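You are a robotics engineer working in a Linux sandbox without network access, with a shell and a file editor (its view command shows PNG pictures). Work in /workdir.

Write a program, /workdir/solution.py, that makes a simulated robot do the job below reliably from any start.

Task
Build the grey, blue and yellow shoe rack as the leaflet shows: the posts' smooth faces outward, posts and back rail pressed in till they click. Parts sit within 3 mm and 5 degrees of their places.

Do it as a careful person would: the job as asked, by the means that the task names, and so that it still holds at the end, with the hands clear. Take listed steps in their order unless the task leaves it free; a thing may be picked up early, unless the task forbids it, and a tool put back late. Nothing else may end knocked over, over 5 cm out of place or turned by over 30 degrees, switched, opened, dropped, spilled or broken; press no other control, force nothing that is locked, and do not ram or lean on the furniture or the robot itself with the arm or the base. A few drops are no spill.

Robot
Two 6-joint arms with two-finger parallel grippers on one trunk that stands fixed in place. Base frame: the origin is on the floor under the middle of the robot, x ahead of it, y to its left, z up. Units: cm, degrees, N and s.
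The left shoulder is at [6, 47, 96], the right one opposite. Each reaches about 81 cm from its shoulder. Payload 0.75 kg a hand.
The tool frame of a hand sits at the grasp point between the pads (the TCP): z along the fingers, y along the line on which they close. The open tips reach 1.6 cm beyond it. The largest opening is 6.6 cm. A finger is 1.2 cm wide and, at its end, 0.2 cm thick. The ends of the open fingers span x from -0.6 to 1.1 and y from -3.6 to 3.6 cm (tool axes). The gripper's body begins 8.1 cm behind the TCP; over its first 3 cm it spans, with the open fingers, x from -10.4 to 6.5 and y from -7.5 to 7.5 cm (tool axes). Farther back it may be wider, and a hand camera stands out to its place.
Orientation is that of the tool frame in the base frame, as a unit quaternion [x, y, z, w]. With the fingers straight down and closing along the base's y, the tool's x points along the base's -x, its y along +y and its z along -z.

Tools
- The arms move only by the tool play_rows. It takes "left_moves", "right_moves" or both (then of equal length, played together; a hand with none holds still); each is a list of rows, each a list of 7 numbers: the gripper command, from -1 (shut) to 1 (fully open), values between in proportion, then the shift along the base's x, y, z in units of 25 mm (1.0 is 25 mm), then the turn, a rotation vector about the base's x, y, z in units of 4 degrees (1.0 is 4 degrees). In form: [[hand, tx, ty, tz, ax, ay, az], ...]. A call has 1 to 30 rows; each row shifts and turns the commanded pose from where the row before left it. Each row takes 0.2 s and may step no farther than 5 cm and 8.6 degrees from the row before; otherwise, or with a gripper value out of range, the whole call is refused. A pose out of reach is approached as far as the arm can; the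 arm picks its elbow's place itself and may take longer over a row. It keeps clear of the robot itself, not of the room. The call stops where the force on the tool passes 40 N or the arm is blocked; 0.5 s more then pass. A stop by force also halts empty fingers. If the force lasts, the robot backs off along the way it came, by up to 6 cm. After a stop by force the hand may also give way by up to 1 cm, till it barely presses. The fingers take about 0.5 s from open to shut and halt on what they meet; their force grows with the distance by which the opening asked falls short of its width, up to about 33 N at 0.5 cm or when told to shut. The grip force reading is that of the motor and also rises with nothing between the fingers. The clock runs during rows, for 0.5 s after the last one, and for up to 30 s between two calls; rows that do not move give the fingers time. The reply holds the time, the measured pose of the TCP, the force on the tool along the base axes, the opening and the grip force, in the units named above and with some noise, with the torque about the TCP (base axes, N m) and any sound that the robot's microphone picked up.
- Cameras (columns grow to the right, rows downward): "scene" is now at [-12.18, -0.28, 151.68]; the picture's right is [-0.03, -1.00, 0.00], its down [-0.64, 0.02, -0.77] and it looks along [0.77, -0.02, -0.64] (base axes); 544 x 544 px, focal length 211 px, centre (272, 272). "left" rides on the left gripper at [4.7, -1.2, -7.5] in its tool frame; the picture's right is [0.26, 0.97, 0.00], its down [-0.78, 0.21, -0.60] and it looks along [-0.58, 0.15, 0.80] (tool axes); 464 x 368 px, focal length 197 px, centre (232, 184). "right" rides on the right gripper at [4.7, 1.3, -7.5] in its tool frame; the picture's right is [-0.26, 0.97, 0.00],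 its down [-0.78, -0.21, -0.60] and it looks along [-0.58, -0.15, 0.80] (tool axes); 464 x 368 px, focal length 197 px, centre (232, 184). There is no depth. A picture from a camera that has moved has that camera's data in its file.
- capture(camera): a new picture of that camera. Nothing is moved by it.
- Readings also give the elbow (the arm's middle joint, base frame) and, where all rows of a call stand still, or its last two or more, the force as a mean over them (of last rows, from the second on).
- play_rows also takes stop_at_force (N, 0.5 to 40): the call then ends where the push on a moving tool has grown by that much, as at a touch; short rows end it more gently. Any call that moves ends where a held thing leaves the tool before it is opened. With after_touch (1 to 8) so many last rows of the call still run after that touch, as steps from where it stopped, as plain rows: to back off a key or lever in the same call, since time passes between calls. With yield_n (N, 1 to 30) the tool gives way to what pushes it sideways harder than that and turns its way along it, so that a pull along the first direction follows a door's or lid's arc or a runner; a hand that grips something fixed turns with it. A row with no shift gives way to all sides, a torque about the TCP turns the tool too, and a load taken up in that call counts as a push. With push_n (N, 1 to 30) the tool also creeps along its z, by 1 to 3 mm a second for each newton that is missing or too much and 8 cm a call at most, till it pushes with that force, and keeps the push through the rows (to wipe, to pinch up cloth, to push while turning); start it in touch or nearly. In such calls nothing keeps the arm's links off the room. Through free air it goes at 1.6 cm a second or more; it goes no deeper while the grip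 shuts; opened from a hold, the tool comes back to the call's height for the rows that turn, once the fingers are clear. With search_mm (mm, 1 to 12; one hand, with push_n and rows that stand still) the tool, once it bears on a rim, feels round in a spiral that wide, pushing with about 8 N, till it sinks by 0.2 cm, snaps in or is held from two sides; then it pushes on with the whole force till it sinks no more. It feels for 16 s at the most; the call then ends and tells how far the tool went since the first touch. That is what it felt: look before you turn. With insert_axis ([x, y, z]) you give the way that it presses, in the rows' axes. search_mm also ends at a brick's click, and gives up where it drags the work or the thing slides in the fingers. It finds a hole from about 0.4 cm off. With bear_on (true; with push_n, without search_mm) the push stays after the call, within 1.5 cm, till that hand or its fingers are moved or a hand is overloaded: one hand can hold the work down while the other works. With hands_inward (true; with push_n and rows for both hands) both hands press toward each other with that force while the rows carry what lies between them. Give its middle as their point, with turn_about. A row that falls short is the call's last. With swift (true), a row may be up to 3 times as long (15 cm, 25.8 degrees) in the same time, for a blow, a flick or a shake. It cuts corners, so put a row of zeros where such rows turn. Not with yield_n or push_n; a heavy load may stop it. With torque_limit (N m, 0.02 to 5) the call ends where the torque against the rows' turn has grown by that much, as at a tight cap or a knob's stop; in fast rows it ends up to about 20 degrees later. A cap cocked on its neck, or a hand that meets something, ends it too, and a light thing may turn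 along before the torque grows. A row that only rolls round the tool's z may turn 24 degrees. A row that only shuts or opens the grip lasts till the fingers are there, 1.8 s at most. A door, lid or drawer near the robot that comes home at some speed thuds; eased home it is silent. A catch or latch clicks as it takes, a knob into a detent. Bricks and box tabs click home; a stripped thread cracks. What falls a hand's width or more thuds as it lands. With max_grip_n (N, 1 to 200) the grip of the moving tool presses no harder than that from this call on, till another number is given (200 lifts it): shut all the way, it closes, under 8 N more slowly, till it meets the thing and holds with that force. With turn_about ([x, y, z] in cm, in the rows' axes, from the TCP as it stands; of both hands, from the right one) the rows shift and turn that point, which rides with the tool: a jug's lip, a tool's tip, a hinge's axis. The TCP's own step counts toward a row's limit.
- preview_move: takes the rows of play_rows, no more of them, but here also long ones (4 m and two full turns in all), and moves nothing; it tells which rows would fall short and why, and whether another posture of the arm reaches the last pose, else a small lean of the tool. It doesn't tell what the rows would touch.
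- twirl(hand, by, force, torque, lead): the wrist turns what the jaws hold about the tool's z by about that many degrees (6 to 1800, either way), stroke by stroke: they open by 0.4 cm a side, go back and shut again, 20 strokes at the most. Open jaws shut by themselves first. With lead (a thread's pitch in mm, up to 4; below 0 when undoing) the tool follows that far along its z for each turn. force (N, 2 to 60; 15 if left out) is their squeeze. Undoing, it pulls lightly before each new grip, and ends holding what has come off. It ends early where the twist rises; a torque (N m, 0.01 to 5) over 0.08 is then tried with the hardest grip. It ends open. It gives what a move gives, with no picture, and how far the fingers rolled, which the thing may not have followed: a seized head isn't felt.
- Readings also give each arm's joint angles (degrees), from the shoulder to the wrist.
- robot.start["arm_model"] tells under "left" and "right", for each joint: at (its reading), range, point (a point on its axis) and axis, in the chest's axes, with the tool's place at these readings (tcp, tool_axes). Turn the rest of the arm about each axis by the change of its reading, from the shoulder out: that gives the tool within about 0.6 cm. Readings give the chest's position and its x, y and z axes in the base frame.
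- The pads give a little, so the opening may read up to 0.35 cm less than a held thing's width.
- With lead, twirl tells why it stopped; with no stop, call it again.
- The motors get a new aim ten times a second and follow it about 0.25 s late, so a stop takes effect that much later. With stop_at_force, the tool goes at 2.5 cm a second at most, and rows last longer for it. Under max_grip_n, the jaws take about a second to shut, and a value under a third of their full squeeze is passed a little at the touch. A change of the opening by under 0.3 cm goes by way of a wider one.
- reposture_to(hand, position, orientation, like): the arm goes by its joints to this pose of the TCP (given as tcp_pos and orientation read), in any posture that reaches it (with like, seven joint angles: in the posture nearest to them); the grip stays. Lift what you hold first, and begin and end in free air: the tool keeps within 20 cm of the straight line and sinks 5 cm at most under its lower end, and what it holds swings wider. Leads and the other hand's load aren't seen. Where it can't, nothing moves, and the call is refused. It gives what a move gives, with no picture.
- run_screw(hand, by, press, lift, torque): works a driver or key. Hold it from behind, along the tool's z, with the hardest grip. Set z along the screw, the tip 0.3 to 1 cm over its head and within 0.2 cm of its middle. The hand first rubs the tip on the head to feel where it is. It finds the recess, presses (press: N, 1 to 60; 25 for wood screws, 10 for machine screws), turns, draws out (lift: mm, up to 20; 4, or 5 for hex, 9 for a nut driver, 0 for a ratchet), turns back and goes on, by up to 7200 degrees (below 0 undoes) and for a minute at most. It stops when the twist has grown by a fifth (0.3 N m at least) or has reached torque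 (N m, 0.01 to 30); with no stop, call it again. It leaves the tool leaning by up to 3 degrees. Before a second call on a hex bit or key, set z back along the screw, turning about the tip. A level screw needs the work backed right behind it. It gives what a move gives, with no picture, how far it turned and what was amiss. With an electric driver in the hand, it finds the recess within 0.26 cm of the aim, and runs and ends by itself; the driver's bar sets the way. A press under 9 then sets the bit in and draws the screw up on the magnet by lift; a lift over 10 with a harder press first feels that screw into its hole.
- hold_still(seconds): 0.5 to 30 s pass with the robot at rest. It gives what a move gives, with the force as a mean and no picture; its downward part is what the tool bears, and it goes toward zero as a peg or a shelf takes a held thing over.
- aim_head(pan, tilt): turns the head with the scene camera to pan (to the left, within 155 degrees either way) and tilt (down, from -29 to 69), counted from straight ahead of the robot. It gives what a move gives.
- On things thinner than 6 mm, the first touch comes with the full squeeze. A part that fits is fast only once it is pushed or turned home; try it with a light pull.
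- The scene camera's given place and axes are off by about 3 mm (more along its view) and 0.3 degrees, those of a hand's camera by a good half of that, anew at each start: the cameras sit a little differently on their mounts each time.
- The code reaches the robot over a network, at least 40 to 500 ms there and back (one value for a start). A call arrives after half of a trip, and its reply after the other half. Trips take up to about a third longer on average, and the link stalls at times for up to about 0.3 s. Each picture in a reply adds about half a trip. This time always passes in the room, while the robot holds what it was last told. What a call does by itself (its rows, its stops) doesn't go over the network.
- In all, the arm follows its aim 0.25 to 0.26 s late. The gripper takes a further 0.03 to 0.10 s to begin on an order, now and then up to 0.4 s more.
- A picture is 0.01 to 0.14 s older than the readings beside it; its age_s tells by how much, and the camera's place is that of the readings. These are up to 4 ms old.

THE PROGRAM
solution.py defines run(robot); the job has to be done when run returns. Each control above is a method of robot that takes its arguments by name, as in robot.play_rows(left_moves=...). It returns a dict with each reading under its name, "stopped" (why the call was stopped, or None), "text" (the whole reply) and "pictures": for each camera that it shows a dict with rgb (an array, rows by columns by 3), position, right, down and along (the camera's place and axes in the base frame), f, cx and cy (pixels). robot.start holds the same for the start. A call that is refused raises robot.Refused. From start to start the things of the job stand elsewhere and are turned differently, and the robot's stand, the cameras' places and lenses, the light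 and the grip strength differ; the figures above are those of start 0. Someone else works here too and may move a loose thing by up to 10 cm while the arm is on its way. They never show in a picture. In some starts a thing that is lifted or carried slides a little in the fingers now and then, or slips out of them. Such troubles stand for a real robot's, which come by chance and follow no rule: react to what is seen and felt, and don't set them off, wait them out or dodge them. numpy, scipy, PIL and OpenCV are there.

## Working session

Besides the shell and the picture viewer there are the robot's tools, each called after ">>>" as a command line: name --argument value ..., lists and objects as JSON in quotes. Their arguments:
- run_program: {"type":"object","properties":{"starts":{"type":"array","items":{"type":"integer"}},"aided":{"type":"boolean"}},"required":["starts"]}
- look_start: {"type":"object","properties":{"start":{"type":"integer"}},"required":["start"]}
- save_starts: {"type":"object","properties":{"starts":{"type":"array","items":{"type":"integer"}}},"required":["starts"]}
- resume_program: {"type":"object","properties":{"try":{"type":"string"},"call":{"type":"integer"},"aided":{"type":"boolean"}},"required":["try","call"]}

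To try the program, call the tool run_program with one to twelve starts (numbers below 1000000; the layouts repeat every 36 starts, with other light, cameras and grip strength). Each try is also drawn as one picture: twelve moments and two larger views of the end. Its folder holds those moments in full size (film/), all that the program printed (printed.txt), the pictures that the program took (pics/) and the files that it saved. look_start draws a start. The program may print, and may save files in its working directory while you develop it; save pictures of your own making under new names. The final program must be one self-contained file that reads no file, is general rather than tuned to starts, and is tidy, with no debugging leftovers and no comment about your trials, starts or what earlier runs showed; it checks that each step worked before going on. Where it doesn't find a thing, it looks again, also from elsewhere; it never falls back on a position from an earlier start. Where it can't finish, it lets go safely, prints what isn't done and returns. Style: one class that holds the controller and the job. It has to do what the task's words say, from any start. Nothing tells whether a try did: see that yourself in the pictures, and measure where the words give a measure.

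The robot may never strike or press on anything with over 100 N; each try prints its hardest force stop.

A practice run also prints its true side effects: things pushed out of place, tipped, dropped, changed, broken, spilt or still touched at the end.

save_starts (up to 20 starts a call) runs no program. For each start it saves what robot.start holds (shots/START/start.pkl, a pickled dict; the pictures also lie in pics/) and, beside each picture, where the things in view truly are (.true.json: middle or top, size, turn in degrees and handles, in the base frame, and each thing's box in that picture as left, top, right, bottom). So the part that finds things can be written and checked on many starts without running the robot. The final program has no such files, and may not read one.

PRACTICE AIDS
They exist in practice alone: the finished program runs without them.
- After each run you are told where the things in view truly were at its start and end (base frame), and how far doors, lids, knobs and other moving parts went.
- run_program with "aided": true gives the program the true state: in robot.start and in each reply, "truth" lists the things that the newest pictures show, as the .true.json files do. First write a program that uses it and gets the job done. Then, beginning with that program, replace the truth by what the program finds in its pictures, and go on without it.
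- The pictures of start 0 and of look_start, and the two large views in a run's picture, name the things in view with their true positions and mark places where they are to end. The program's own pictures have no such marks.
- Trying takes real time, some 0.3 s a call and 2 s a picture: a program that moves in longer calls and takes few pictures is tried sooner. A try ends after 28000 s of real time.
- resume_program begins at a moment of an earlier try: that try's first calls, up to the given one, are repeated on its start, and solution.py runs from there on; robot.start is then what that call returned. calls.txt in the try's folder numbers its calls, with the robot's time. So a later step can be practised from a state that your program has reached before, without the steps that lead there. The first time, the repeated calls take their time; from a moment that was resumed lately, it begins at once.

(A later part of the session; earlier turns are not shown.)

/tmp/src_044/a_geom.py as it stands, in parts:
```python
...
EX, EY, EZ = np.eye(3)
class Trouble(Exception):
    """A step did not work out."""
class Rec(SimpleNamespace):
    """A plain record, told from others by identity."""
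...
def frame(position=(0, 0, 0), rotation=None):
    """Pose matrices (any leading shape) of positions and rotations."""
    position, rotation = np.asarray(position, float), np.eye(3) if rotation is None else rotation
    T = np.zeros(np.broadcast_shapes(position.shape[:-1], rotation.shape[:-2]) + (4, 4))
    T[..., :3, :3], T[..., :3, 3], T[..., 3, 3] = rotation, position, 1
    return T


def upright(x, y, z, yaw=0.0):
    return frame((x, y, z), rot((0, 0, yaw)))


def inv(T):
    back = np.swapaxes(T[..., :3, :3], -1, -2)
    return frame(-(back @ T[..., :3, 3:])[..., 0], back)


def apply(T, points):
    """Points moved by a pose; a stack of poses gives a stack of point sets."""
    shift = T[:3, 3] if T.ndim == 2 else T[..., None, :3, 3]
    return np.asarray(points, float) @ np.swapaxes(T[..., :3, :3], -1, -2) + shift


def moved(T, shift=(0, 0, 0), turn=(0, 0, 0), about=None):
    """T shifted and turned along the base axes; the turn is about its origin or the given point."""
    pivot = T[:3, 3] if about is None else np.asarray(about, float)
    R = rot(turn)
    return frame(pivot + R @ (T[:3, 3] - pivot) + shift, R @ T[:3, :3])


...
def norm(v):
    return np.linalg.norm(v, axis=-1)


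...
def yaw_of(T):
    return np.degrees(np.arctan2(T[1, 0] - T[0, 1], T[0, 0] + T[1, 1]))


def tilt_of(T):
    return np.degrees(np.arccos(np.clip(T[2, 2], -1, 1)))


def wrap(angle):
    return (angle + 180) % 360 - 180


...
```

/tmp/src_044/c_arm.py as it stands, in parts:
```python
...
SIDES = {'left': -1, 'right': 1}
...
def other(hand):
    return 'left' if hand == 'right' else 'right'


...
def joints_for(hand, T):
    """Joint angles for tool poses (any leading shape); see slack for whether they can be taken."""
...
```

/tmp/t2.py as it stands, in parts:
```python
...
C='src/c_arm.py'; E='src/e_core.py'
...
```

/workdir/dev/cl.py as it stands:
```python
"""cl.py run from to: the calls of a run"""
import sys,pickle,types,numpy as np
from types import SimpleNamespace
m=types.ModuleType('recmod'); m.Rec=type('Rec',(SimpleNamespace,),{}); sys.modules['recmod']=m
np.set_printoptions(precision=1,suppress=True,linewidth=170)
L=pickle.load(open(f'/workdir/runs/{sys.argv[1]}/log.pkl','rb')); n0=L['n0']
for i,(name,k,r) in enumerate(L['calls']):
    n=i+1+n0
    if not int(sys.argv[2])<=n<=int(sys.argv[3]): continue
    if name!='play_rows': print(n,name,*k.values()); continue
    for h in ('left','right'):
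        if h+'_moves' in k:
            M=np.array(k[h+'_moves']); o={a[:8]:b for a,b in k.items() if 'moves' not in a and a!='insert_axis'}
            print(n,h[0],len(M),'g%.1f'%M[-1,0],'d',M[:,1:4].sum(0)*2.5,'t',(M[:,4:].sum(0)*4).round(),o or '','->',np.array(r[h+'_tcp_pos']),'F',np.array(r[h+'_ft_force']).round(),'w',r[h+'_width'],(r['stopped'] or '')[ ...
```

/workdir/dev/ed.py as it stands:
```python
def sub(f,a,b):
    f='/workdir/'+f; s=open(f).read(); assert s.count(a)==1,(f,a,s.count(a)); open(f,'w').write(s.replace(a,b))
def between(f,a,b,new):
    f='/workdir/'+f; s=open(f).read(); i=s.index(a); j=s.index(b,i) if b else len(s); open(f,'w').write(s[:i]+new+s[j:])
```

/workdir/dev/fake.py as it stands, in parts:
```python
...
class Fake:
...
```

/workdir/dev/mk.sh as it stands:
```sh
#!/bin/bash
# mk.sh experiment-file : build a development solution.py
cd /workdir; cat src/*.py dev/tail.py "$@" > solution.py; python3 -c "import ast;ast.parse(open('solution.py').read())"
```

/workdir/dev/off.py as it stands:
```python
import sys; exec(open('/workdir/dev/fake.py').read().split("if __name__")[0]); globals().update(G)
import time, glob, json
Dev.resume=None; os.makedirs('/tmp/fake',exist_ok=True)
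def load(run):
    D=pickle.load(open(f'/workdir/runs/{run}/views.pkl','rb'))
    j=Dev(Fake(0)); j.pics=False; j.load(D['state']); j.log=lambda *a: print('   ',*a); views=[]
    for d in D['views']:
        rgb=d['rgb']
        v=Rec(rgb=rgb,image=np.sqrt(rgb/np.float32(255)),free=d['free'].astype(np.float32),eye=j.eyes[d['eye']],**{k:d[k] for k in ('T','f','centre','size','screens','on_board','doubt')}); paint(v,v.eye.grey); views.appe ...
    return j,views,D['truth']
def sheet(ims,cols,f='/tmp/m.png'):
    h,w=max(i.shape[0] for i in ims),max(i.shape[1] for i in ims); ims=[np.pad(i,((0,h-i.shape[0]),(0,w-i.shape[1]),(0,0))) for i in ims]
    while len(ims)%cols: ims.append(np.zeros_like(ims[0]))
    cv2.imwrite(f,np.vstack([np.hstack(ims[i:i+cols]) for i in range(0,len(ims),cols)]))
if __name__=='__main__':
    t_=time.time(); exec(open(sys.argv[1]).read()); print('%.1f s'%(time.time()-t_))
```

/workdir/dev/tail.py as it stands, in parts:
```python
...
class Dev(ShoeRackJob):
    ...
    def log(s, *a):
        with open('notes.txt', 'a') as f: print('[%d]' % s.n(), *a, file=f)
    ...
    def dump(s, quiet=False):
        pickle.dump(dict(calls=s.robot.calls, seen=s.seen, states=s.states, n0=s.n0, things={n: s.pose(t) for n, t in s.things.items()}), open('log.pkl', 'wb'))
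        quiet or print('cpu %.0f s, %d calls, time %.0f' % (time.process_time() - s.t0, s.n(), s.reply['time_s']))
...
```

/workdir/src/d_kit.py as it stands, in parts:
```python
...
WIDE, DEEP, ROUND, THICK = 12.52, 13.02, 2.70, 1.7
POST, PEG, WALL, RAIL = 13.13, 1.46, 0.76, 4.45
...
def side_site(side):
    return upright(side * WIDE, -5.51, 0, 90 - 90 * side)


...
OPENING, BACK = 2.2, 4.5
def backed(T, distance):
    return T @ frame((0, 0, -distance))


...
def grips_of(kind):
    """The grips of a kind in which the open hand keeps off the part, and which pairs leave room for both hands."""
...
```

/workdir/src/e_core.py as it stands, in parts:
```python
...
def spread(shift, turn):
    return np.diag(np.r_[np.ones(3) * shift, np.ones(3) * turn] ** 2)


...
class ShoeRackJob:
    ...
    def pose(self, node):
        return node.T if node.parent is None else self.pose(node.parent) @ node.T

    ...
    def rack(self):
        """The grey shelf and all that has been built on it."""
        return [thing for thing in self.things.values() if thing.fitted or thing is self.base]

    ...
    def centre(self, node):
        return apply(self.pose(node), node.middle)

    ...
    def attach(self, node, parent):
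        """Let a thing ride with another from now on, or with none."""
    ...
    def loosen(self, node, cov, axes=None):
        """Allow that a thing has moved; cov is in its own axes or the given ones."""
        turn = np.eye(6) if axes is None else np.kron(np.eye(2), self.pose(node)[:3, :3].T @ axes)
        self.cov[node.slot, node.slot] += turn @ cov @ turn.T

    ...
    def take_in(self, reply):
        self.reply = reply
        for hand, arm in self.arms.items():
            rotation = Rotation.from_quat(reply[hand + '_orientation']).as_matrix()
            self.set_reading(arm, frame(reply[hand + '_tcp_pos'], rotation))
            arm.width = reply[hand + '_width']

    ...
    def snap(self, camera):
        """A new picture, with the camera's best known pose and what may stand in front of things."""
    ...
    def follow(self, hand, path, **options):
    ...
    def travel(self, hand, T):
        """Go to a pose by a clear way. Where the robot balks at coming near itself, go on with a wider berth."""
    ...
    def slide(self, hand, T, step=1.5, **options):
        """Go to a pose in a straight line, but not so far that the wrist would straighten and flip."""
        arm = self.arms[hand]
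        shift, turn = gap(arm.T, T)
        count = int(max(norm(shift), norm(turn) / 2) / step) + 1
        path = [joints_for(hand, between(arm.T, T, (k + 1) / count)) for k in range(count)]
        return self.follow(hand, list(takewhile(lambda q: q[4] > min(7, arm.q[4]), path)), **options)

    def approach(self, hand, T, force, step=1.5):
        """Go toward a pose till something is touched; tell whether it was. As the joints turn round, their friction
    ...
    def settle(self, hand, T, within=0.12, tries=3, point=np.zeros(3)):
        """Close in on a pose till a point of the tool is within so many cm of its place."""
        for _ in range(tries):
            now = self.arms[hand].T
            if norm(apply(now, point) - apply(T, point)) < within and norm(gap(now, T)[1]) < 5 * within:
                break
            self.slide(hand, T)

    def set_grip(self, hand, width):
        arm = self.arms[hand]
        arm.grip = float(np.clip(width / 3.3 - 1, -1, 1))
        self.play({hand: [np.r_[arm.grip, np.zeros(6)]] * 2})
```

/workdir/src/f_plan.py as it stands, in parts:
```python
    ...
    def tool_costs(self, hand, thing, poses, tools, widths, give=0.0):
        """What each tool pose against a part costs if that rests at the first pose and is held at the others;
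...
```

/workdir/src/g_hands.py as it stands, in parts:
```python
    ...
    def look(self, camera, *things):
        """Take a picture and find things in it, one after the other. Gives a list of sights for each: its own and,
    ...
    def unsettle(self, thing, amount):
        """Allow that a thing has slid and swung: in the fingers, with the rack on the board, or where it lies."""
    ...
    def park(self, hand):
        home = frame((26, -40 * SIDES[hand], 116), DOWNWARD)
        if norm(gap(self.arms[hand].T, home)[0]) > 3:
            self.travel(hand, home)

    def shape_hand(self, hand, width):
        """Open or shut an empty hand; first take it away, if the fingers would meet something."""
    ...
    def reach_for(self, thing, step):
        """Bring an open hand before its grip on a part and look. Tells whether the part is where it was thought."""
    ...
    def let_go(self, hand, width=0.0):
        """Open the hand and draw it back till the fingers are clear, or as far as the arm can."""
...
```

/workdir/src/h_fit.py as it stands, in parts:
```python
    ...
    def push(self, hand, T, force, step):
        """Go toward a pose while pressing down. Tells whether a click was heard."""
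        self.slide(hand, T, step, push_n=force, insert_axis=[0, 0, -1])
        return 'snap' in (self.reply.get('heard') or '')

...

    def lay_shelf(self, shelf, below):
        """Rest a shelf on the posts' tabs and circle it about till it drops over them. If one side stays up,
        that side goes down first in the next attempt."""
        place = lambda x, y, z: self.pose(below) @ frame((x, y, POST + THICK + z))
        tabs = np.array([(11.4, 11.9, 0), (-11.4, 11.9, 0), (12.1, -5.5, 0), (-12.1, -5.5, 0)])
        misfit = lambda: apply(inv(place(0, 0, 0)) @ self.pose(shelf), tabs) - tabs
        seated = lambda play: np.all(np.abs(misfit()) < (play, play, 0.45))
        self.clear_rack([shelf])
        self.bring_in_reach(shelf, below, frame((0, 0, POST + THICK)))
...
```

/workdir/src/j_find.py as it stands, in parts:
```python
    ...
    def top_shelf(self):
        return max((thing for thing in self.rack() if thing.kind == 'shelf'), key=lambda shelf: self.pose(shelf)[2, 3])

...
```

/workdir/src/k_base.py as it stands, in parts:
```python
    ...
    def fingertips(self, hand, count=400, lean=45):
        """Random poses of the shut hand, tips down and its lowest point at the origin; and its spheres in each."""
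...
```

View /tmp/m.png

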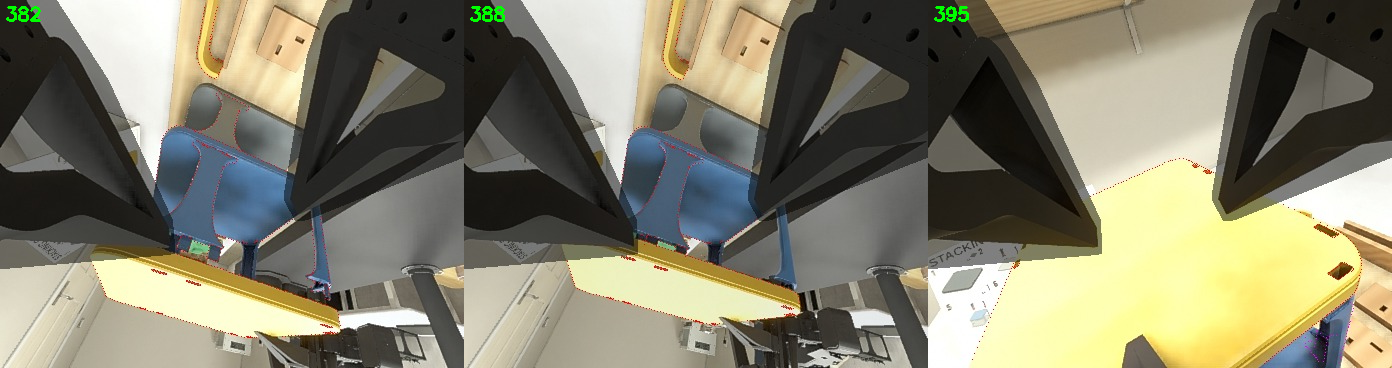

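```bash
cd /workdir && python3 - <<'EOF'
import glob,re,collections
cnt=collections.Counter()
for f in sorted(glob.glob('runs/03[678]_*/notes.txt')+glob.glob('runs/04[46]_*/notes.txt')):
    seqs=[]
    for l in open(f):
        if 'MARK lay' in l: seqs.append([l.split()[3]])
        if '] spiral' in l and seqs: seqs[-1].append(re.sub(r'\s+',' ',l.strip()).replace('spiral ','').replace('[0. 0. 0.] ',''))
    for s in seqs:
        cnt[s[0],len(s)-1]+=1
        if len(s)>2: print(f[5:18],s[0],*['\n      '+x for x in s[1:]])
print(sorted(cnt.items()))
EOF
```

```text
036_start11/n blue 
      [343] [1.51 1.39 1.71 1.58] [-0.15 0.34] 
      [356] [ 0. 0. -0.] [2.12 2.37 2. 2.26] [-0.19 0.66] 
      [366] [ 0. -0. 0.] [1.67 1.66 1.64 1.62] [-0.26 0.21] 
      [379] [-0. 0. 0.] [2.07 1.93 2.02 1.86] [-0.3 0.18] 
      [391] [-0. 0. 0.] [1.87 1.66 1.96 1.74] [-0.15 0.15] 
      [403] [ 0. 0. -0.] [1.6 1.72 1.49 1.61] [0.03 0.18]
037_start17/n blue 
      [301] [0.11 1.64 0.24 1.86] [-1.79 1.12] 
      [314] [ 0.91 -2. 0. ] [0.13 0.05 0.14 0.05] [-0.04 0.02]
037_start3/no yellow 
      [390] [0.07 0.12 1.05 1.11] [-0.21 0.17] 
      [401] [ 0.91 -2. 0. ] [0.15 0.22 0.96 1.03] [-0.05 0.08] 
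      [413] [ 1.81 -1.25 0. ] [-0.02 0.35 -0.07 0.33] [-0.23 0.13]
038_start31/n yellow 
      [482] [1.3 1.1 1.49 1.28] [-0.02 0.16] 
      [492] [ 0. 0. -0.] [-0.1 -0.13 0.04 0.01] [0.11 0.08]
044_start1035 yellow 
      [514] [1.22 0.5 1.6 0.84] [-0.37 0.11] 
      [527] [ 0.91 2. -0. ] [2.99 0.32 3.17 0.34] [-0.25 -0.08]
044_start1035 yellow 
      [587] [2.64 2.05 2.82 2.19] [ 0.28 -0.66] 
      [597] [ 0. 0. -0.] [2.73 2.17 2.73 2.13] [-0.54 0.3 ] 
      [608] [ 0. 0. -0.] [2.71 2.16 2.7 2.11] [-0.13 -0.27] 
      [618] [-0. 0. 0.] [2.65 2.26 2.65 2.24] [-0.44 -0.03] 
      [630] [ 0. 0. -0.] [2.75 2.34 2.73 2.29] [-0.1 -0.09] 
      [640] [ 0. 0. -0.] [2.74 2.28 2.63 2.14] [-0.01 -0.17]
044_start1035 yellow 
      [683] [2.56 1.92 2.61 1.93] [-0.69 0.53] 
      [694] [ 0. 0. -0.] [2.54 2.08 2.65 2.16] [-0.32 0.25] 
      [704] [ 0. 0. -0.] [2.59 2.14 2.58 2.1 ] [-0.21 -0.15] 
      [716] [-0. 0. 0.] [2.62 2.29 2.57 2.23] [ 0.07 -0.32] 
      [726] [-0. 0. 0.] [2.61 2.11 2.61 2.08] [-0.34 0.06] 
      [736] [ 0. 0. -0.] [2.65 2.07 2.76 2.14] [-0.02 -0.3 ]
044_start1035 yellow 
      [771] [3.55 0.53 3.55 0.35] [-0.2 -0.08] 
      [783] [ 0.91 2. -0. ] [2.62 1.83 2.77 1.93] [-0.06 0.19] 
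      [793] [ 0. 0. -0.] [2.55 2.38 2.54 2.37] [0.2 0.36] 
      [803] [-0. 0. 0.] [2.14 1.95 2.5 2.3 ] [-0.42 -0.17] 
      [815] [ 0. 0. -0.] [2.11 2.24 2.43 2.56] [0.41 0.65] 
      [826] [ 0. -0. 0.] [2.04 2.1 2.4 2.46] [-0.33 -0.17]
044_start1035 yellow 
      [842] [1.66 1.52 2.26 2.12] [0.31 0.36] 
      [852] [ 0. 0. -0.] [1.76 1.49 2.36 2.08] [-0.1 -0.05] 
      [862] [ 0. 0. -0.] [1.43 1.39 2.2 2.17] [ 0.11 -0.17] 
      [871] [-0. 0. 0.] [1.46 1.12 2.27 1.91] [0.35 0.16] 
      [882] [ 0. 0. -0.] [1.95 1.6 2.36 1.99] [-0.66 -0.36] 
      [894] [ 0. 0. -0.] [1.75 1.37 2.34 1.93] [0.04 0.31]
044_start1035 yellow 
      [909] [1.7 1.15 2.34 1.76] [ 0.29 -0.08] 
      [919] [ 0. 0. -0.] [1.61 1.19 2.39 1.94] [-0.01 0.22] 
      [929] [ 0. 0. -0.] [1.66 1.28 2.28 1.88] [0.24 0.16] 
      [939] [-0. 0. 0.] [1.82 1.47 2.31 1.93] [-0.09 0.1 ] 
      [949] [ 0. 0. -0.] [1.64 1.46 2.14 1.95] [0.1 0.32]
044_start1042 blue 
      [322] [1.91 1.52 1.78 1.37] [-0.96 1.7 ] 
      [332] [-0. 0. 0.] [1.29 0.98 1.47 1.15] [ 1.75 -0.67] 
      [342] [ 0. 0. -0.] [1.99 1.39 1.61 0.97] [ 0.18 -0.41] 
      [353] [-0. 0. 0.] [1.43 1.46 1.55 1.59] [ 0.16 -0.04] 
      [363] [ 0. -0. 0.] [1.43 1.6 1.46 1.64] [ 0.16 -0.21]
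046_start1035 blue 
      [273] [-0.11 1.57 -0.26 1.52] [-1.11 -0.54] 
      [285] [-1.59 -1.52 0. ] [-0.14 -0.12 -0.06 -0.03] [0.08 0.32]
046_start1047 yellow 
      [376] [-0.05 0.37 0.66 1.11] [-0.01 -0.06] 
      [388] [ 0.91 -2. 0. ] [1.49 0.94 1.48 0.9 ] [-0.12 0.03]
[(('blue', 0), 4), (('blue', 1), 56), (('blue', 2), 2), (('blue', 5), 1), (('blue', 6), 1), (('yellow', 0), 4), (('yellow', 1), 55), (('yellow', 2), 3), (('yellow', 3), 1), (('yellow', 5), 1), (('yellow', 6), 4)]
```

```bash
cd /workdir && cat > /tmp/tw.py <<'EOF'
import re
for run in sorted(glob.glob('/workdir/runs/03[678]_*')+glob.glob('/workdir/runs/04[46]_*')):
    L=pickle.load(open(run+'/log.pkl','rb')); first={}; cur=None
    for l in open(run+'/notes.txt'):
        if 'MARK lay' in l: cur=l.split()[3]
        if '] spiral' in l and cur not in first:
            nums=re.findall(r'\[([^\]]*)\]',l); first[cur]=(int(nums[0]),np.array(nums[2].split(),float),np.array(nums[3].split(),float))
    for col,(n,h,lat) in first.items():
        bc={'blue':'grey','yellow':'blue'}[col]; tr={}
        for name,k,r in L['calls'][max(0,n-60):n-6]:
            for t in r.get('truth') or []:
                if t['name']==bc+' rack shelf': tr['s']=t
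                if t['name']==bc+' side post': tr[t['centre'][1]>0 if 's' not in tr else t['centre'][1]>tr['s']['centre'][1]]=t
        if len(tr)<3: print(run[-12:],col,'?',h); continue
        tw=[wrap(2*(tr[k]['yaw']-tr['s']['yaw']))/2 for k in (True,False)]
        S=upright(*tr['s']['centre'],tr['s']['yaw']); gapx=norm(np.subtract(tr[True]['centre'],tr[False]['centre']))
        print(run[-12:],col,tw,'%.2f'%gapx,'OK' if np.all(abs(h)<.45) else 'FAIL %s'%h, lat if norm(lat)>.4 else '')
EOF
timeout 550 python3 dev/off.py /tmp/tw.py > /tmp/tw.out; grep FAIL /tmp/tw.out; grep OK /tmp/tw.out | sed -E 's/.*(\[.*\]) [0-9.]* OK.*/\1/' | sed 's/np.float64//g' | sort | uniq -c | sort -rn; grep -c '?' /tmp/tw.out
```

```text
/036_start11 blue [0.0, 0.0] 24.24 FAIL [1.51 1.39 1.71 1.58] 
/036_start12 blue [0.0, -1.0] 24.33 FAIL [1.55 1.6  1.47 1.52] [0.28 0.36]
/037_start17 blue [1.0, -1.0] 24.30 FAIL [0.11 1.64 0.24 1.86] [-1.79  1.12]
s/037_start3 yellow [0.0, -2.0] 24.22 FAIL [0.07 0.12 1.05 1.11] 
/038_start31 yellow [0.0, 0.0] 24.22 FAIL [1.3  1.1  1.49 1.28] 
44_start1042 blue [-1.0, -1.0] 24.31 FAIL [1.91 1.52 1.78 1.37] [-0.96  1.7 ]
46_start1035 blue [0.0, -1.0] 24.26 FAIL [-0.11  1.57 -0.26  1.52] [-1.11 -0.54]
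46_start1047 yellow [0.0, -2.0] 24.21 FAIL [-0.05  0.37  0.66  1.11] 
     31 [0.0, 0.0]
     30 [0.0, -1.0]
     11 [-1.0, -1.0]
      9 [1.0, -1.0]
      7 [1.0, 0.0]
      6 [0.0, 1.0]
      4 [-1.0, -2.0]
      3 [-1.0, 0.0]
      2 [0.0, -2.0]
      1 [1.0, 1.0]
      1 [-1.0, 1.0]
0
```

```bash
cd /workdir && cat > dev/x15.py <<'EOF'
class Exp(Dev):
    resume = ('046_start1047', 375)
    def go(s):
        shelf, below = s.things['yellow shelf'], s.things['blue shelf']
        place = lambda x, y, z: s.pose(below) @ frame((x, y, POST + THICK + z))
        tabs = np.array([(11.4, 11.9, 0), (-11.4, 11.9, 0), (12.1, -5.5, 0), (-12.1, -5.5, 0)])
        misfit = lambda: apply(inv(place(0, 0, 0)) @ s.pose(shelf), tabs) - tabs
        def tell(w):
            s.unsettle(shelf, .6); s.look('scene', shelf)
            s.log('STATE', w, misfit()[:, 2], [(t['name'][:12], t['centre'], t['tilt'], t['yaw']) for t in s.robot.truth if t['name'] in ('yellow rack shelf', 'blue side post')])
        s.look('right', shelf); tell('start')
        s.attach(shelf, below); s.let_go('left'); s.loosen(shelf, spread(.2, .7)); s.look('right', below, shelf); tell('released')
        T = s.pose(shelf); hand = 'right'
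        point = apply(T, tabs[3] * (0.85, 1, 1))
        tools = frame(point) @ s.fingertips(hand, 400, 45)[0]
        cost = s.tool_costs(hand, shelf, [frame(3 * EZ) @ T, frame(.4 * EZ) @ T], inv(T) @ tools, np.full(len(tools), -OPENING)) + 3 * (1 + tools[:, 2, 2])
        tool = tools[cost.argmin()]
        s.shape_hand(hand, 0); s.travel(hand, frame(3 * EZ) @ tool); s.approach(hand, frame(.3 * EZ) @ tool, 12, .7)
        for f in (4, 8, 14, 20):
            s.push(hand, s.arms[hand].T, f, 1); s.push(hand, s.arms[hand].T, f, 1); s.log('z', f, s.arms[hand].T[2, 3]); tell(f)
        start = s.arms[hand].T
        path = joints_for(hand, np.array([moved(start, (r * np.cos(a), r * np.sin(a), 0)) for a, r in zip(np.linspace(0, 6 * np.pi, 26), .5 * np.sin(np.linspace(0, np.pi, 26)) ** .5)]).real)
        s.follow(hand, path, push_n=8, insert_axis=[0, 0, -1]); s.log('z', s.arms[hand].T[2, 3]); tell('wiggled')
EOF
dev/mk.sh dev/x15.py; grep -c . runs/046_start1047/calls.txt; sed -n '374,378p' runs/046_start1047/calls.txt | cut -c1-120
```

```text
443
374 966.6 s play_rows
375 973.2 s play_rows
376 973.5 s capture
377 975.5 s play_rows
378 977.1 s play_rows
```

>>> resume_program --try "046_start1047" --call 375 --aided true

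```text
start 1047: the program ran to its end; ended at 1007 s after 23 calls; force stops 0; side effects: gr shelf2 is still touched; picture: runs/047_start1047/film.png
truly, at the start (base frame, cm): grey rack shelf middle [45.0, -10.0, 75.7], turned 84.0 degrees; grey corner post middle [34.0, -32.2, 83.1], turned -89.0 degrees; grey corner post middle [34.3, -41.2, 83.1], turned -89.0 degrees; grey side post middle [34.1, 9.6, 83.1], turned -89.0 degrees; grey side post middle [33.9, 18.6, 83.1], turned -89.0 degrees; blue rack shelf middle [40.2, 28.9, 88.0], turned 1.0 degrees; blue corner post middle [45.0, -32.0, 83.1], turned -89.0 degrees; blue corner post middle [45.3, -41.0, 83.1], turned -89.0 degrees; blue side post middle [45.1, 9.8, 83.1], turned -89.0 degrees; blue side post middle [44.9, 18.8, 83.1], turned -89.0 degrees; yellow rack shelf middle [42.1, -52.1, 88.0], turned 1.0 degrees; yellow back rail middle [55.9, -37.8, 77.9], turned -89.0 degrees; rack parts board middle [45.1, -11.5, 76.9], turned -89.0 degrees; green football shirt middle [39.6, 44.7, 77.0], its own corners (two of the hem, then the upper outer ends) [[36.1, 45.8, 74.1], [37.1, 51.6, 74.2], [35.2, 47.9, 76.3], [43.1, 44.7, 74.1]], the middle of its top edge [43.0, 51.0, 74.2], 21% lying open
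truly, at the end (base frame, cm): grey rack shelf middle [45.3, -8.7, 75.7], turned 89.0 degrees; grey corner post middle [34.3, -18.8, 83.1], turned 179.0 degrees; grey corner post middle [34.7, 1.8, 83.1], turned 90.0 degrees; grey side post middle [50.4, -21.0, 83.1], turned -92.0 degrees; grey side post middle [50.9, 3.3, 83.1], turned 89.0 degrees; blue rack shelf middle [45.2, -8.8, 90.5], turned 89.0 degrees; blue corner post middle [34.2, -18.8, 97.9], turned 179.0 degrees; blue corner post middle [34.7, 1.8, 97.9], turned 89.0 degrees; blue side post middle [50.9, 3.2, 97.9], turned 89.0 degrees; blue side post middle [50.4, -21.0, 97.9], turned -93.0 degrees; yellow rack shelf middle [45.2, -8.7, 105.9], turned 88.0 degrees; yellow back rail middle [55.9, -37.8, 77.9], turned -89.0 degrees; rack parts board middle [45.1, -11.5, 76.9], turned -89.0 degrees
cpu 2 s, 398 calls, time 1006
```

```bash
cd /workdir && grep -E "STATE|\] z |Trace|Error" runs/047_start1047/notes.txt | cut -c1-260; ls runs/047_start1047/dbg; python3 dev/cl.py 047_start1047 0 30
```

```text
[377] STATE start [-0.04  0.42  0.65  1.14] [('blue side po', [50.9, 3.3, 97.9], 0, 88.0), ('blue side po', [50.1, -20.9, 97.9], 0, -94.0), ('yellow rack ', [45.1, -8.6, 106.0], 2, 88.0)]
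[381] STATE released [0.08 0.63 0.61 1.19] [('blue side po', [50.9, 3.3, 97.9], 0, 88.0), ('blue side po', [50.1, -20.9, 97.9], 0, -94.0), ('yellow rack ', [45.1, -8.6, 105.9], 2, 88.0)]
[386] z 4 108.86627673994111
[387] STATE 4 [0.06 0.61 0.6  1.18] [('blue side po', [50.9, 3.3, 97.9], 0, 88.0), ('blue side po', [50.1, -20.9, 97.9], 0, -94.0), ('yellow rack ', [45.1, -8.6, 105.9], 2, 88.0)]
[389] z 8 108.8469428288999
[390] STATE 8 [0.05 0.58 0.6  1.16] [('blue side po', [50.9, 3.3, 97.9], 0, 88.0), ('blue side po', [50.1, -20.9, 97.9], 0, -94.0), ('yellow rack ', [45.1, -8.6, 105.9], 2, 88.0)]
[392] z 14 108.78726145000901
[393] STATE 14 [0.07 0.57 0.6  1.13] [('blue side po', [50.9, 3.3, 97.9], 0, 88.0), ('blue side po', [50.1, -20.9, 97.9], 0, -94.0), ('yellow rack ', [45.1, -8.6, 105.9], 2, 88.0)]
[395] z 20 108.76740721618921
[396] STATE 20 [0.11 0.62 0.57 1.12] [('blue side po', [50.9, 3.3, 97.9], 0, 88.0), ('blue side po', [50.2, -20.9, 97.9], 0, -94.0), ('yellow rack ', [45.2, -8.6, 105.9], 2, 88.0)]
[397] z 108.80909792880429
[398] STATE wiggled [0.   0.55 0.59 1.17] [('blue side po', [50.9, 3.2, 97.9], 0, 89.0), ('blue side po', [50.4, -21.0, 97.9], 0, -93.0), ('yellow rack ', [45.2, -8.7, 105.9], 2, 88.0)]
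376.jpg
376.png
377.jpg
377.png
380.jpg
380.png
381.jpg
381.png
387.jpg
387.png
390.jpg
390.png
393.jpg
393.png
396.jpg
396.png
398.jpg
398.png
```

```bash
cd /workdir && cat > /tmp/e.py <<'EOF'
exec(open('/workdir/dev/ed.py').read())
sub('src/h_fit.py','''    def lay_shelf(self, shelf, below):''','''    def jiggle(self, post):
        """Take hold of a fitted side post and twist it to and fro, so that its tabs find the shelf lying on them."""
        grips = grips_of(post.kind)
        costs = [grips.hold + self.tool_costs(hand, post, [self.pose(post)], grips.T, grips.width) for hand in SIDES]
        side, grip = np.unravel_index(np.argmin(costs), np.shape(costs))
        if not np.isfinite(costs[side][grip]):
            raise Trouble(f'no hand gets at the {post.name}')
        step = Rec(hand=list(SIDES)[side], grip=grip, tool=grips.T[grip], width=grips.width[grip])
        self.log('jiggle', step.hand, step.tool[:3, 3], step.tool[:3, 2])
        self.park(other(step.hand))
        self.reach_for(post, step)
        self.settle(step.hand, backed(self.pose(post) @ step.tool, BACK - 0.5), 0.2, 2)
        self.settle(step.hand, self.pose(post) @ step.tool)
        self.set_grip(step.hand, 0)
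        for twist in (3, -3, 5, -5, 0):
            self.slide(step.hand, self.pose(post) @ upright(0, 0, 0, twist) @ step.tool, 0.4)
            self.probe(twist)  # dev
        self.let_go(step.hand)
        self.unsettle(post, 1.5)

    def lay_shelf(self, shelf, below):''')
EOF
python3 /tmp/e.py; cat > dev/x15.py <<'EOF'
class Exp(Dev):
    resume = ('046_start1047', 375)
    def probe(s, w):
        s.snap('scene'); s.log('STATE', w, [(t['name'][:12], t['centre'], t['tilt'], t['yaw']) for t in s.robot.truth if t['name'] in ('yellow rack shelf', 'blue side post')])
    def go(s):
        shelf, below = s.things['yellow shelf'], s.things['blue shelf']
        s.look('right', shelf)
        s.attach(shelf, below); s.let_go('left'); s.loosen(shelf, spread(.2, .7)); s.look('right', below, shelf); s.probe('released')
        post = min((t for t in s.rack() if t.parent is below and t.kind == 'side post'), key=lambda t: s.centre(t)[1])
        s.jiggle(post); s.probe('end')
EOF
dev/mk.sh dev/x15.py
```

```text
(no output)
```

>>> resume_program --try "046_start1047" --call 375 --aided true

```text
start 1047: the program ran to its end; ended at 1020 s after 26 calls; force stops 0; side effects: none; picture: runs/048_start1047/film.png
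truly, at the start (base frame, cm): grey rack shelf middle [45.0, -10.0, 75.7], turned 84.0 degrees; grey corner post middle [34.0, -32.2, 83.1], turned -89.0 degrees; grey corner post middle [34.3, -41.2, 83.1], turned -89.0 degrees; grey side post middle [34.1, 9.6, 83.1], turned -89.0 degrees; grey side post middle [33.9, 18.6, 83.1], turned -89.0 degrees; blue rack shelf middle [40.2, 28.9, 88.0], turned 1.0 degrees; blue corner post middle [45.0, -32.0, 83.1], turned -89.0 degrees; blue corner post middle [45.3, -41.0, 83.1], turned -89.0 degrees; blue side post middle [45.1, 9.8, 83.1], turned -89.0 degrees; blue side post middle [44.9, 18.8, 83.1], turned -89.0 degrees; yellow rack shelf middle [42.1, -52.1, 88.0], turned 1.0 degrees; yellow back rail middle [55.9, -37.8, 77.9], turned -89.0 degrees; rack parts board middle [45.1, -11.5, 76.9], turned -89.0 degrees; green football shirt middle [39.6, 44.7, 77.0], its own corners (two of the hem, then the upper outer ends) [[36.1, 45.8, 74.1], [37.1, 51.6, 74.2], [35.2, 47.9, 76.3], [43.1, 44.7, 74.1]], the middle of its top edge [43.0, 51.0, 74.2], 21% lying open
truly, at the end (base frame, cm): grey rack shelf middle [45.5, -8.9, 75.7], turned 88.0 degrees; grey corner post middle [34.3, -18.8, 83.1], turned 178.0 degrees; grey corner post middle [35.1, 1.8, 83.1], turned 88.0 degrees; grey side post middle [50.4, -21.2, 83.1], turned -93.0 degrees; blue rack shelf middle [45.5, -8.9, 90.5], turned 88.0 degrees; blue corner post middle [34.3, -18.8, 97.9], turned 178.0 degrees; blue corner post middle [35.1, 1.7, 97.9], turned 88.0 degrees; blue side post middle [50.4, -21.2, 97.9], turned -94.0 degrees; yellow rack shelf middle [45.5, -8.9, 105.9], turned 88.0 degrees; yellow back rail middle [55.9, -37.8,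 77.9], turned -89.0 degrees; rack parts board middle [45.1, -11.5, 76.9], turned -89.0 degrees; green football shirt middle [39.6, 44.7, 77.0], its own corners (two of the hem, then the upper outer ends) [[36.1, 45.8, 74.1], [37.1, 51.6, 74.2], [35.2, 47.9, 76.3], [43.1, 44.7, 74.1]], the middle of its top edge [43.0, 51.0, 74.2], 21% lying open
cpu 2 s, 401 calls, time 1019
```

```bash
cd /workdir && grep -E "STATE|jiggle|Trace|Error|look" runs/048_start1047/notes.txt | cut -c1-260
```

```text
[376] look right yellow shelf n193 s0.95 d[-0.0, 0.1, 0.2, -0.0, -0.8, 0.4]
[379] look right blue shelf n31 s1.00 (91 0.86) (31 0.98) (12 0.67) d[0.0, 0.0, -0.0, -0.0, -0.0, 0.2] yellow shelf n248 s0.97 d[-0.1, 0.0, 0.0, -0.4, 0.3, 0.1]
[380] STATE released [('yellow rack ', [45.1, -8.6, 105.9], 2, 88.0)]
[380] jiggle right [-0.38  0.    4.  ] [-0.87 -0.   -0.5 ]
[384] look right blue side post 2 n169 s0.92 (72 0.61) (149 0.97) (50 0.94) d[0.1, -0.2, 0.1, 0.2, -0.0, -0.2]
[390] STATE 3 [('blue side po', [50.3, -21.2, 97.9], 0, -91.0), ('yellow rack ', [44.7, -9.1, 106.0], 2, 91.0)]
[392] STATE -3 [('blue side po', [50.0, -20.8, 97.9], 0, -95.0), ('yellow rack ', [45.4, -8.3, 105.9], 2, 86.0)]
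[394] STATE 5 [('blue side po', [50.5, -21.3, 97.9], 0, -89.0), ('yellow rack ', [44.5, -9.4, 106.0], 2, 92.0)]
[396] STATE -5 [('blue side po', [49.8, -20.7, 97.9], 0, -97.0), ('yellow rack ', [45.5, -8.1, 105.9], 2, 85.0)]
[398] STATE 0 [('blue side po', [50.5, -21.2, 98.0], 0, -94.0), ('yellow rack ', [45.5, -8.9, 106.0], 2, 88.0)]
[401] STATE end [('blue side po', [50.4, -21.2, 97.9], 0, -94.0), ('yellow rack ', [45.5, -8.9, 105.9], 2, 88.0)]
```

```bash
cd /workdir && cat > /tmp/e.py <<'EOF'
exec(open('/workdir/dev/ed.py').read())
between('src/h_fit.py','    def jiggle(','    def lay_shelf(','')
EOF
python3 /tmp/e.py; dev/mk.sh dev/x12.py; cat > /tmp/tw2.py <<'EOF'
import re
rows=[]
for run in sorted(glob.glob('/workdir/runs/03[78]_*')+glob.glob('/workdir/runs/04[46]_*')):
    L=pickle.load(open(run+'/log.pkl','rb')); j=Dev(Fake(0)); j.pics=False; j.log=lambda *a:0; C=L['calls']
    for i,(name,k,r) in enumerate(C):
        if 'snap' not in (r.get('heard') or '') or 'push_n' not in k: continue
        n=max(-key-1 for key in L['states'] if key<0 and -key-1<=i); cam,names,st=L['states'][-n-1]
        j.load(st); hand='left' if 'left_moves' in k else 'right'; post=j.arms[hand].held
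        if not post or post.kind!='side post': continue
        below=j.top_shelf(); e=[e for e in L['seen'] if e['n']==n+1]
        X={x['name']:(x['T'],en['T']) for en in e for x in en['sights']}
        j.take_in(C[n][2]) if 'left_tcp_pos' in C[n][2] else 0
        site=min([side_site(1),side_site(-1)],key=lambda T:norm((j.pose(below)@T)[:3,3]-j.pose(post)[:3,3])); side=np.sign(site[0,3])
        tw=[]
        for m in range(n+1,i+1):
            if 'left_tcp_pos' in C[m][2]: j.take_in(C[m][2]); tw.append(yaw_of(inv(j.pose(below)@site)@j.pose(post)))
        lean=tilt_of(inv(j.pose(below)@site)@j.pose(post))
        rel=[]
        for nm,kk,rr in C[i+1:]:
            T=rr.get('truth') or []; sh=[t for t in T if t['name']==below.colour+' rack shelf']
            ps=[t for t in T if t['name']==post.colour+' side post' and sh and norm(apply(upright(*sh[0]['centre'],sh[0]['yaw'])@site,(-.38,0,7.3))-t['centre'])<1]
            if ps: rel.append((sh[0]['yaw'],ps[0]['yaw'],sh[0]['centre'][0]))
        rel=[wrap(2*(b-a))/2 for a,b,c in set(rel)]
        # the filter's last estimate
        j2=Dev(Fake(0)); j2.load(L['states'][min(L['states'])][2]); p2=j2.things[post.name]; est=yaw_of(inv(site)@p2.T) if p2.fitted else np.nan
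        g=grips_of('side post').T[post.grip]
        rows.append((run[-10:],post.colour,side,hand,np.mean(rel),est,tw[0],tw[-2],tw[-1],lean,i-n,g[:3,3].round(1),g[:3,2].round(1)))
pickle.dump(rows,open('/tmp/tw2.pkl','wb'))
R=np.array([(r[2],r[3]=='left',*r[4:11]) for r in rows]); R=R[np.isfinite(R).all(1)]
print(len(R),'corr truth/est',np.corrcoef(R[:,2],R[:,3])[0,1],'truth/believed',np.corrcoef(R[:,2],R[:,6])[0,1],np.corrcoef(R[:,2],R[:,5])[0,1])
for s in (1,-1):
    for h in (1,0):
        r=R[(R[:,0]==s)&(R[:,1]==h)]
        if len(r): print(s,'left' if h else 'right',len(r),r[:,2:].mean(0),r[:,2:].std(0))
for r in rows:
    if abs(r[4])>1.25: print(r[:4],np.round(r[4:11],1),*r[11:])
EOF
timeout 550 python3 dev/off.py /tmp/tw2.py 2>&1 | tail -32
```

```text
180 corr truth/est 0.5175794845363596 truth/believed 0.15774961416347935 -0.16077167429149203
1 left 87 [0.05 0.23 0.07 0.25 0.06 1.06 6.18] [0.42 0.47 0.27 0.39 0.33 0.77 1.16]
1 right 3 [0.53 0.02 0.05 0.73 0.13 1.47 5.67] [0.39 0.22 0.23 0.22 0.11 0.19 1.7 ]
-1 left 2 [-0.7   0.02 -0.01 -0.39  0.07  1.43  7.  ] [0.2  0.08 0.11 0.03 0.33 0.61 2.  ]
-1 right 88 [-0.51 -0.23  0.16 -0.05 -0.07  2.26  5.59] [0.65 0.44 0.36 0.44 0.34 1.47 0.89]
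('37_start17', 'grey', np.float64(-1.0), 'right') [-1.3 -1.  -0.1  0.5 -0.   0.9  5. ] [-0.4 -2.4 12.8] [ 0.   0.7 -0.7]
('037_start3', 'grey', np.float64(-1.0), 'right') [-1.3 -0.4 -0.4  0.1 -0.3  1.3  4. ] [-0.4 -2.4 12.8] [ 0.   0.7 -0.7]
('037_start3', 'blue', np.float64(-1.0), 'right') [-1.6 -1.5  0.2 -0.4 -0.1  0.7  5. ] [-0.4 -2.4 12.8] [ 0.   0.7 -0.7]
('38_start27', 'grey', np.float64(-1.0), 'right') [-1.4 -0.4  0.5  0.5 -0.4  4.   7. ] [-0.4 -2.4 12.8] [ 0.   0.7 -0.7]
('38_start30', 'blue', np.float64(-1.0), 'right') [-1.3 -0.4 -0.   0.6 -0.2  1.3  5. ] [-0.4  0.   8. ] [ 0.   0.6 -0.8]
('38_start50', 'blue', np.float64(-1.0), 'right') [-1.3 -1.   0.2 -0.2 -0.1  1.4  7. ] [-0.4 -2.4 12.8] [ 0.   0.7 -0.7]
('_start1010', 'grey', np.float64(-1.0), 'right') [-1.5 -0.4  0.6  0.7 -0.2  2.4  5. ] [-0.4 -2.4 12.8] [ 0.   0.7 -0.7]
('_start1035', 'blue', np.float64(-1.0), 'right') [-1.6 -0.   0.3 -0.5 -0.5  1.6  6. ] [-0.4 -2.4 12.8] [ 0.   0.7 -0.7]
('_start1047', 'blue', np.float64(-1.0), 'right') [-2.  -0.9  0.6 -0.2 -0.2  3.5  6. ] [-0.4 -2.4 12.8] [ 0.   0.7 -0.7]
('_start1051', 'blue', np.float64(-1.0), 'right') [-1.4 -1.5  0.4 -0.1 -0.   1.   6. ] [-0.4 -2.4 12.8] [ 0.   0.7 -0.7]
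28.0 s
```

```bash
cd /workdir && ls && wc -l src/*.py && cat dev/final.py && cat dev/x12.py
```

```text
dev
pics
runs
shots
solution.py
src
start0
   210 src/a_geom.py
   348 src/b_see.py
   167 src/c_arm.py
   320 src/d_kit.py
   350 src/e_core.py
   157 src/f_plan.py
   217 src/g_hands.py
   219 src/h_fit.py
   154 src/i_survey.py
   159 src/j_find.py
   324 src/k_base.py
  2625 total
import glob, re, ast, sys
src = ''.join(open(f).read() for f in sorted(glob.glob('/workdir/src/*.py')))
src = ''.join(l for l in src.splitlines(True) if not re.match(r'\s*self\.log\(', l) and not l.rstrip().endswith('# dev'))
head = '''"""Build the grey, blue and yellow shoe rack with two arms.

The cameras are fitted to models of the kit's parts, and a Kalman filter joins what they show with the arms'
readings. The robot finds every part, turns the grey shelf so that both arms reach it, and then builds upward:
four posts, a shelf, four posts, a shelf, and the back rail. A post or rail is passed from hand to hand till it
is held right, watched by the other hand's camera, and pressed in till its click is heard. Every step is checked;
a part that has slipped or been moved is looked for again. Units are cm, degrees and N, in the base frame.
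"""
'''
tail = '''

def run(robot):
    ShoeRackJob(robot).work()
'''
out = head + src.rstrip('\n') + '\n' + tail
ast.parse(out)
assert 'self.log' not in out
open(sys.argv[1] if len(sys.argv) > 1 else '/workdir/solution.py', 'w').write(out)
print(len(out.splitlines()), 'lines; longest', max(map(len, out.splitlines())))
class Exp(Dev):
    def go(s):
        if s.resume: s.recover()
        s.work(); s.verdict()
```

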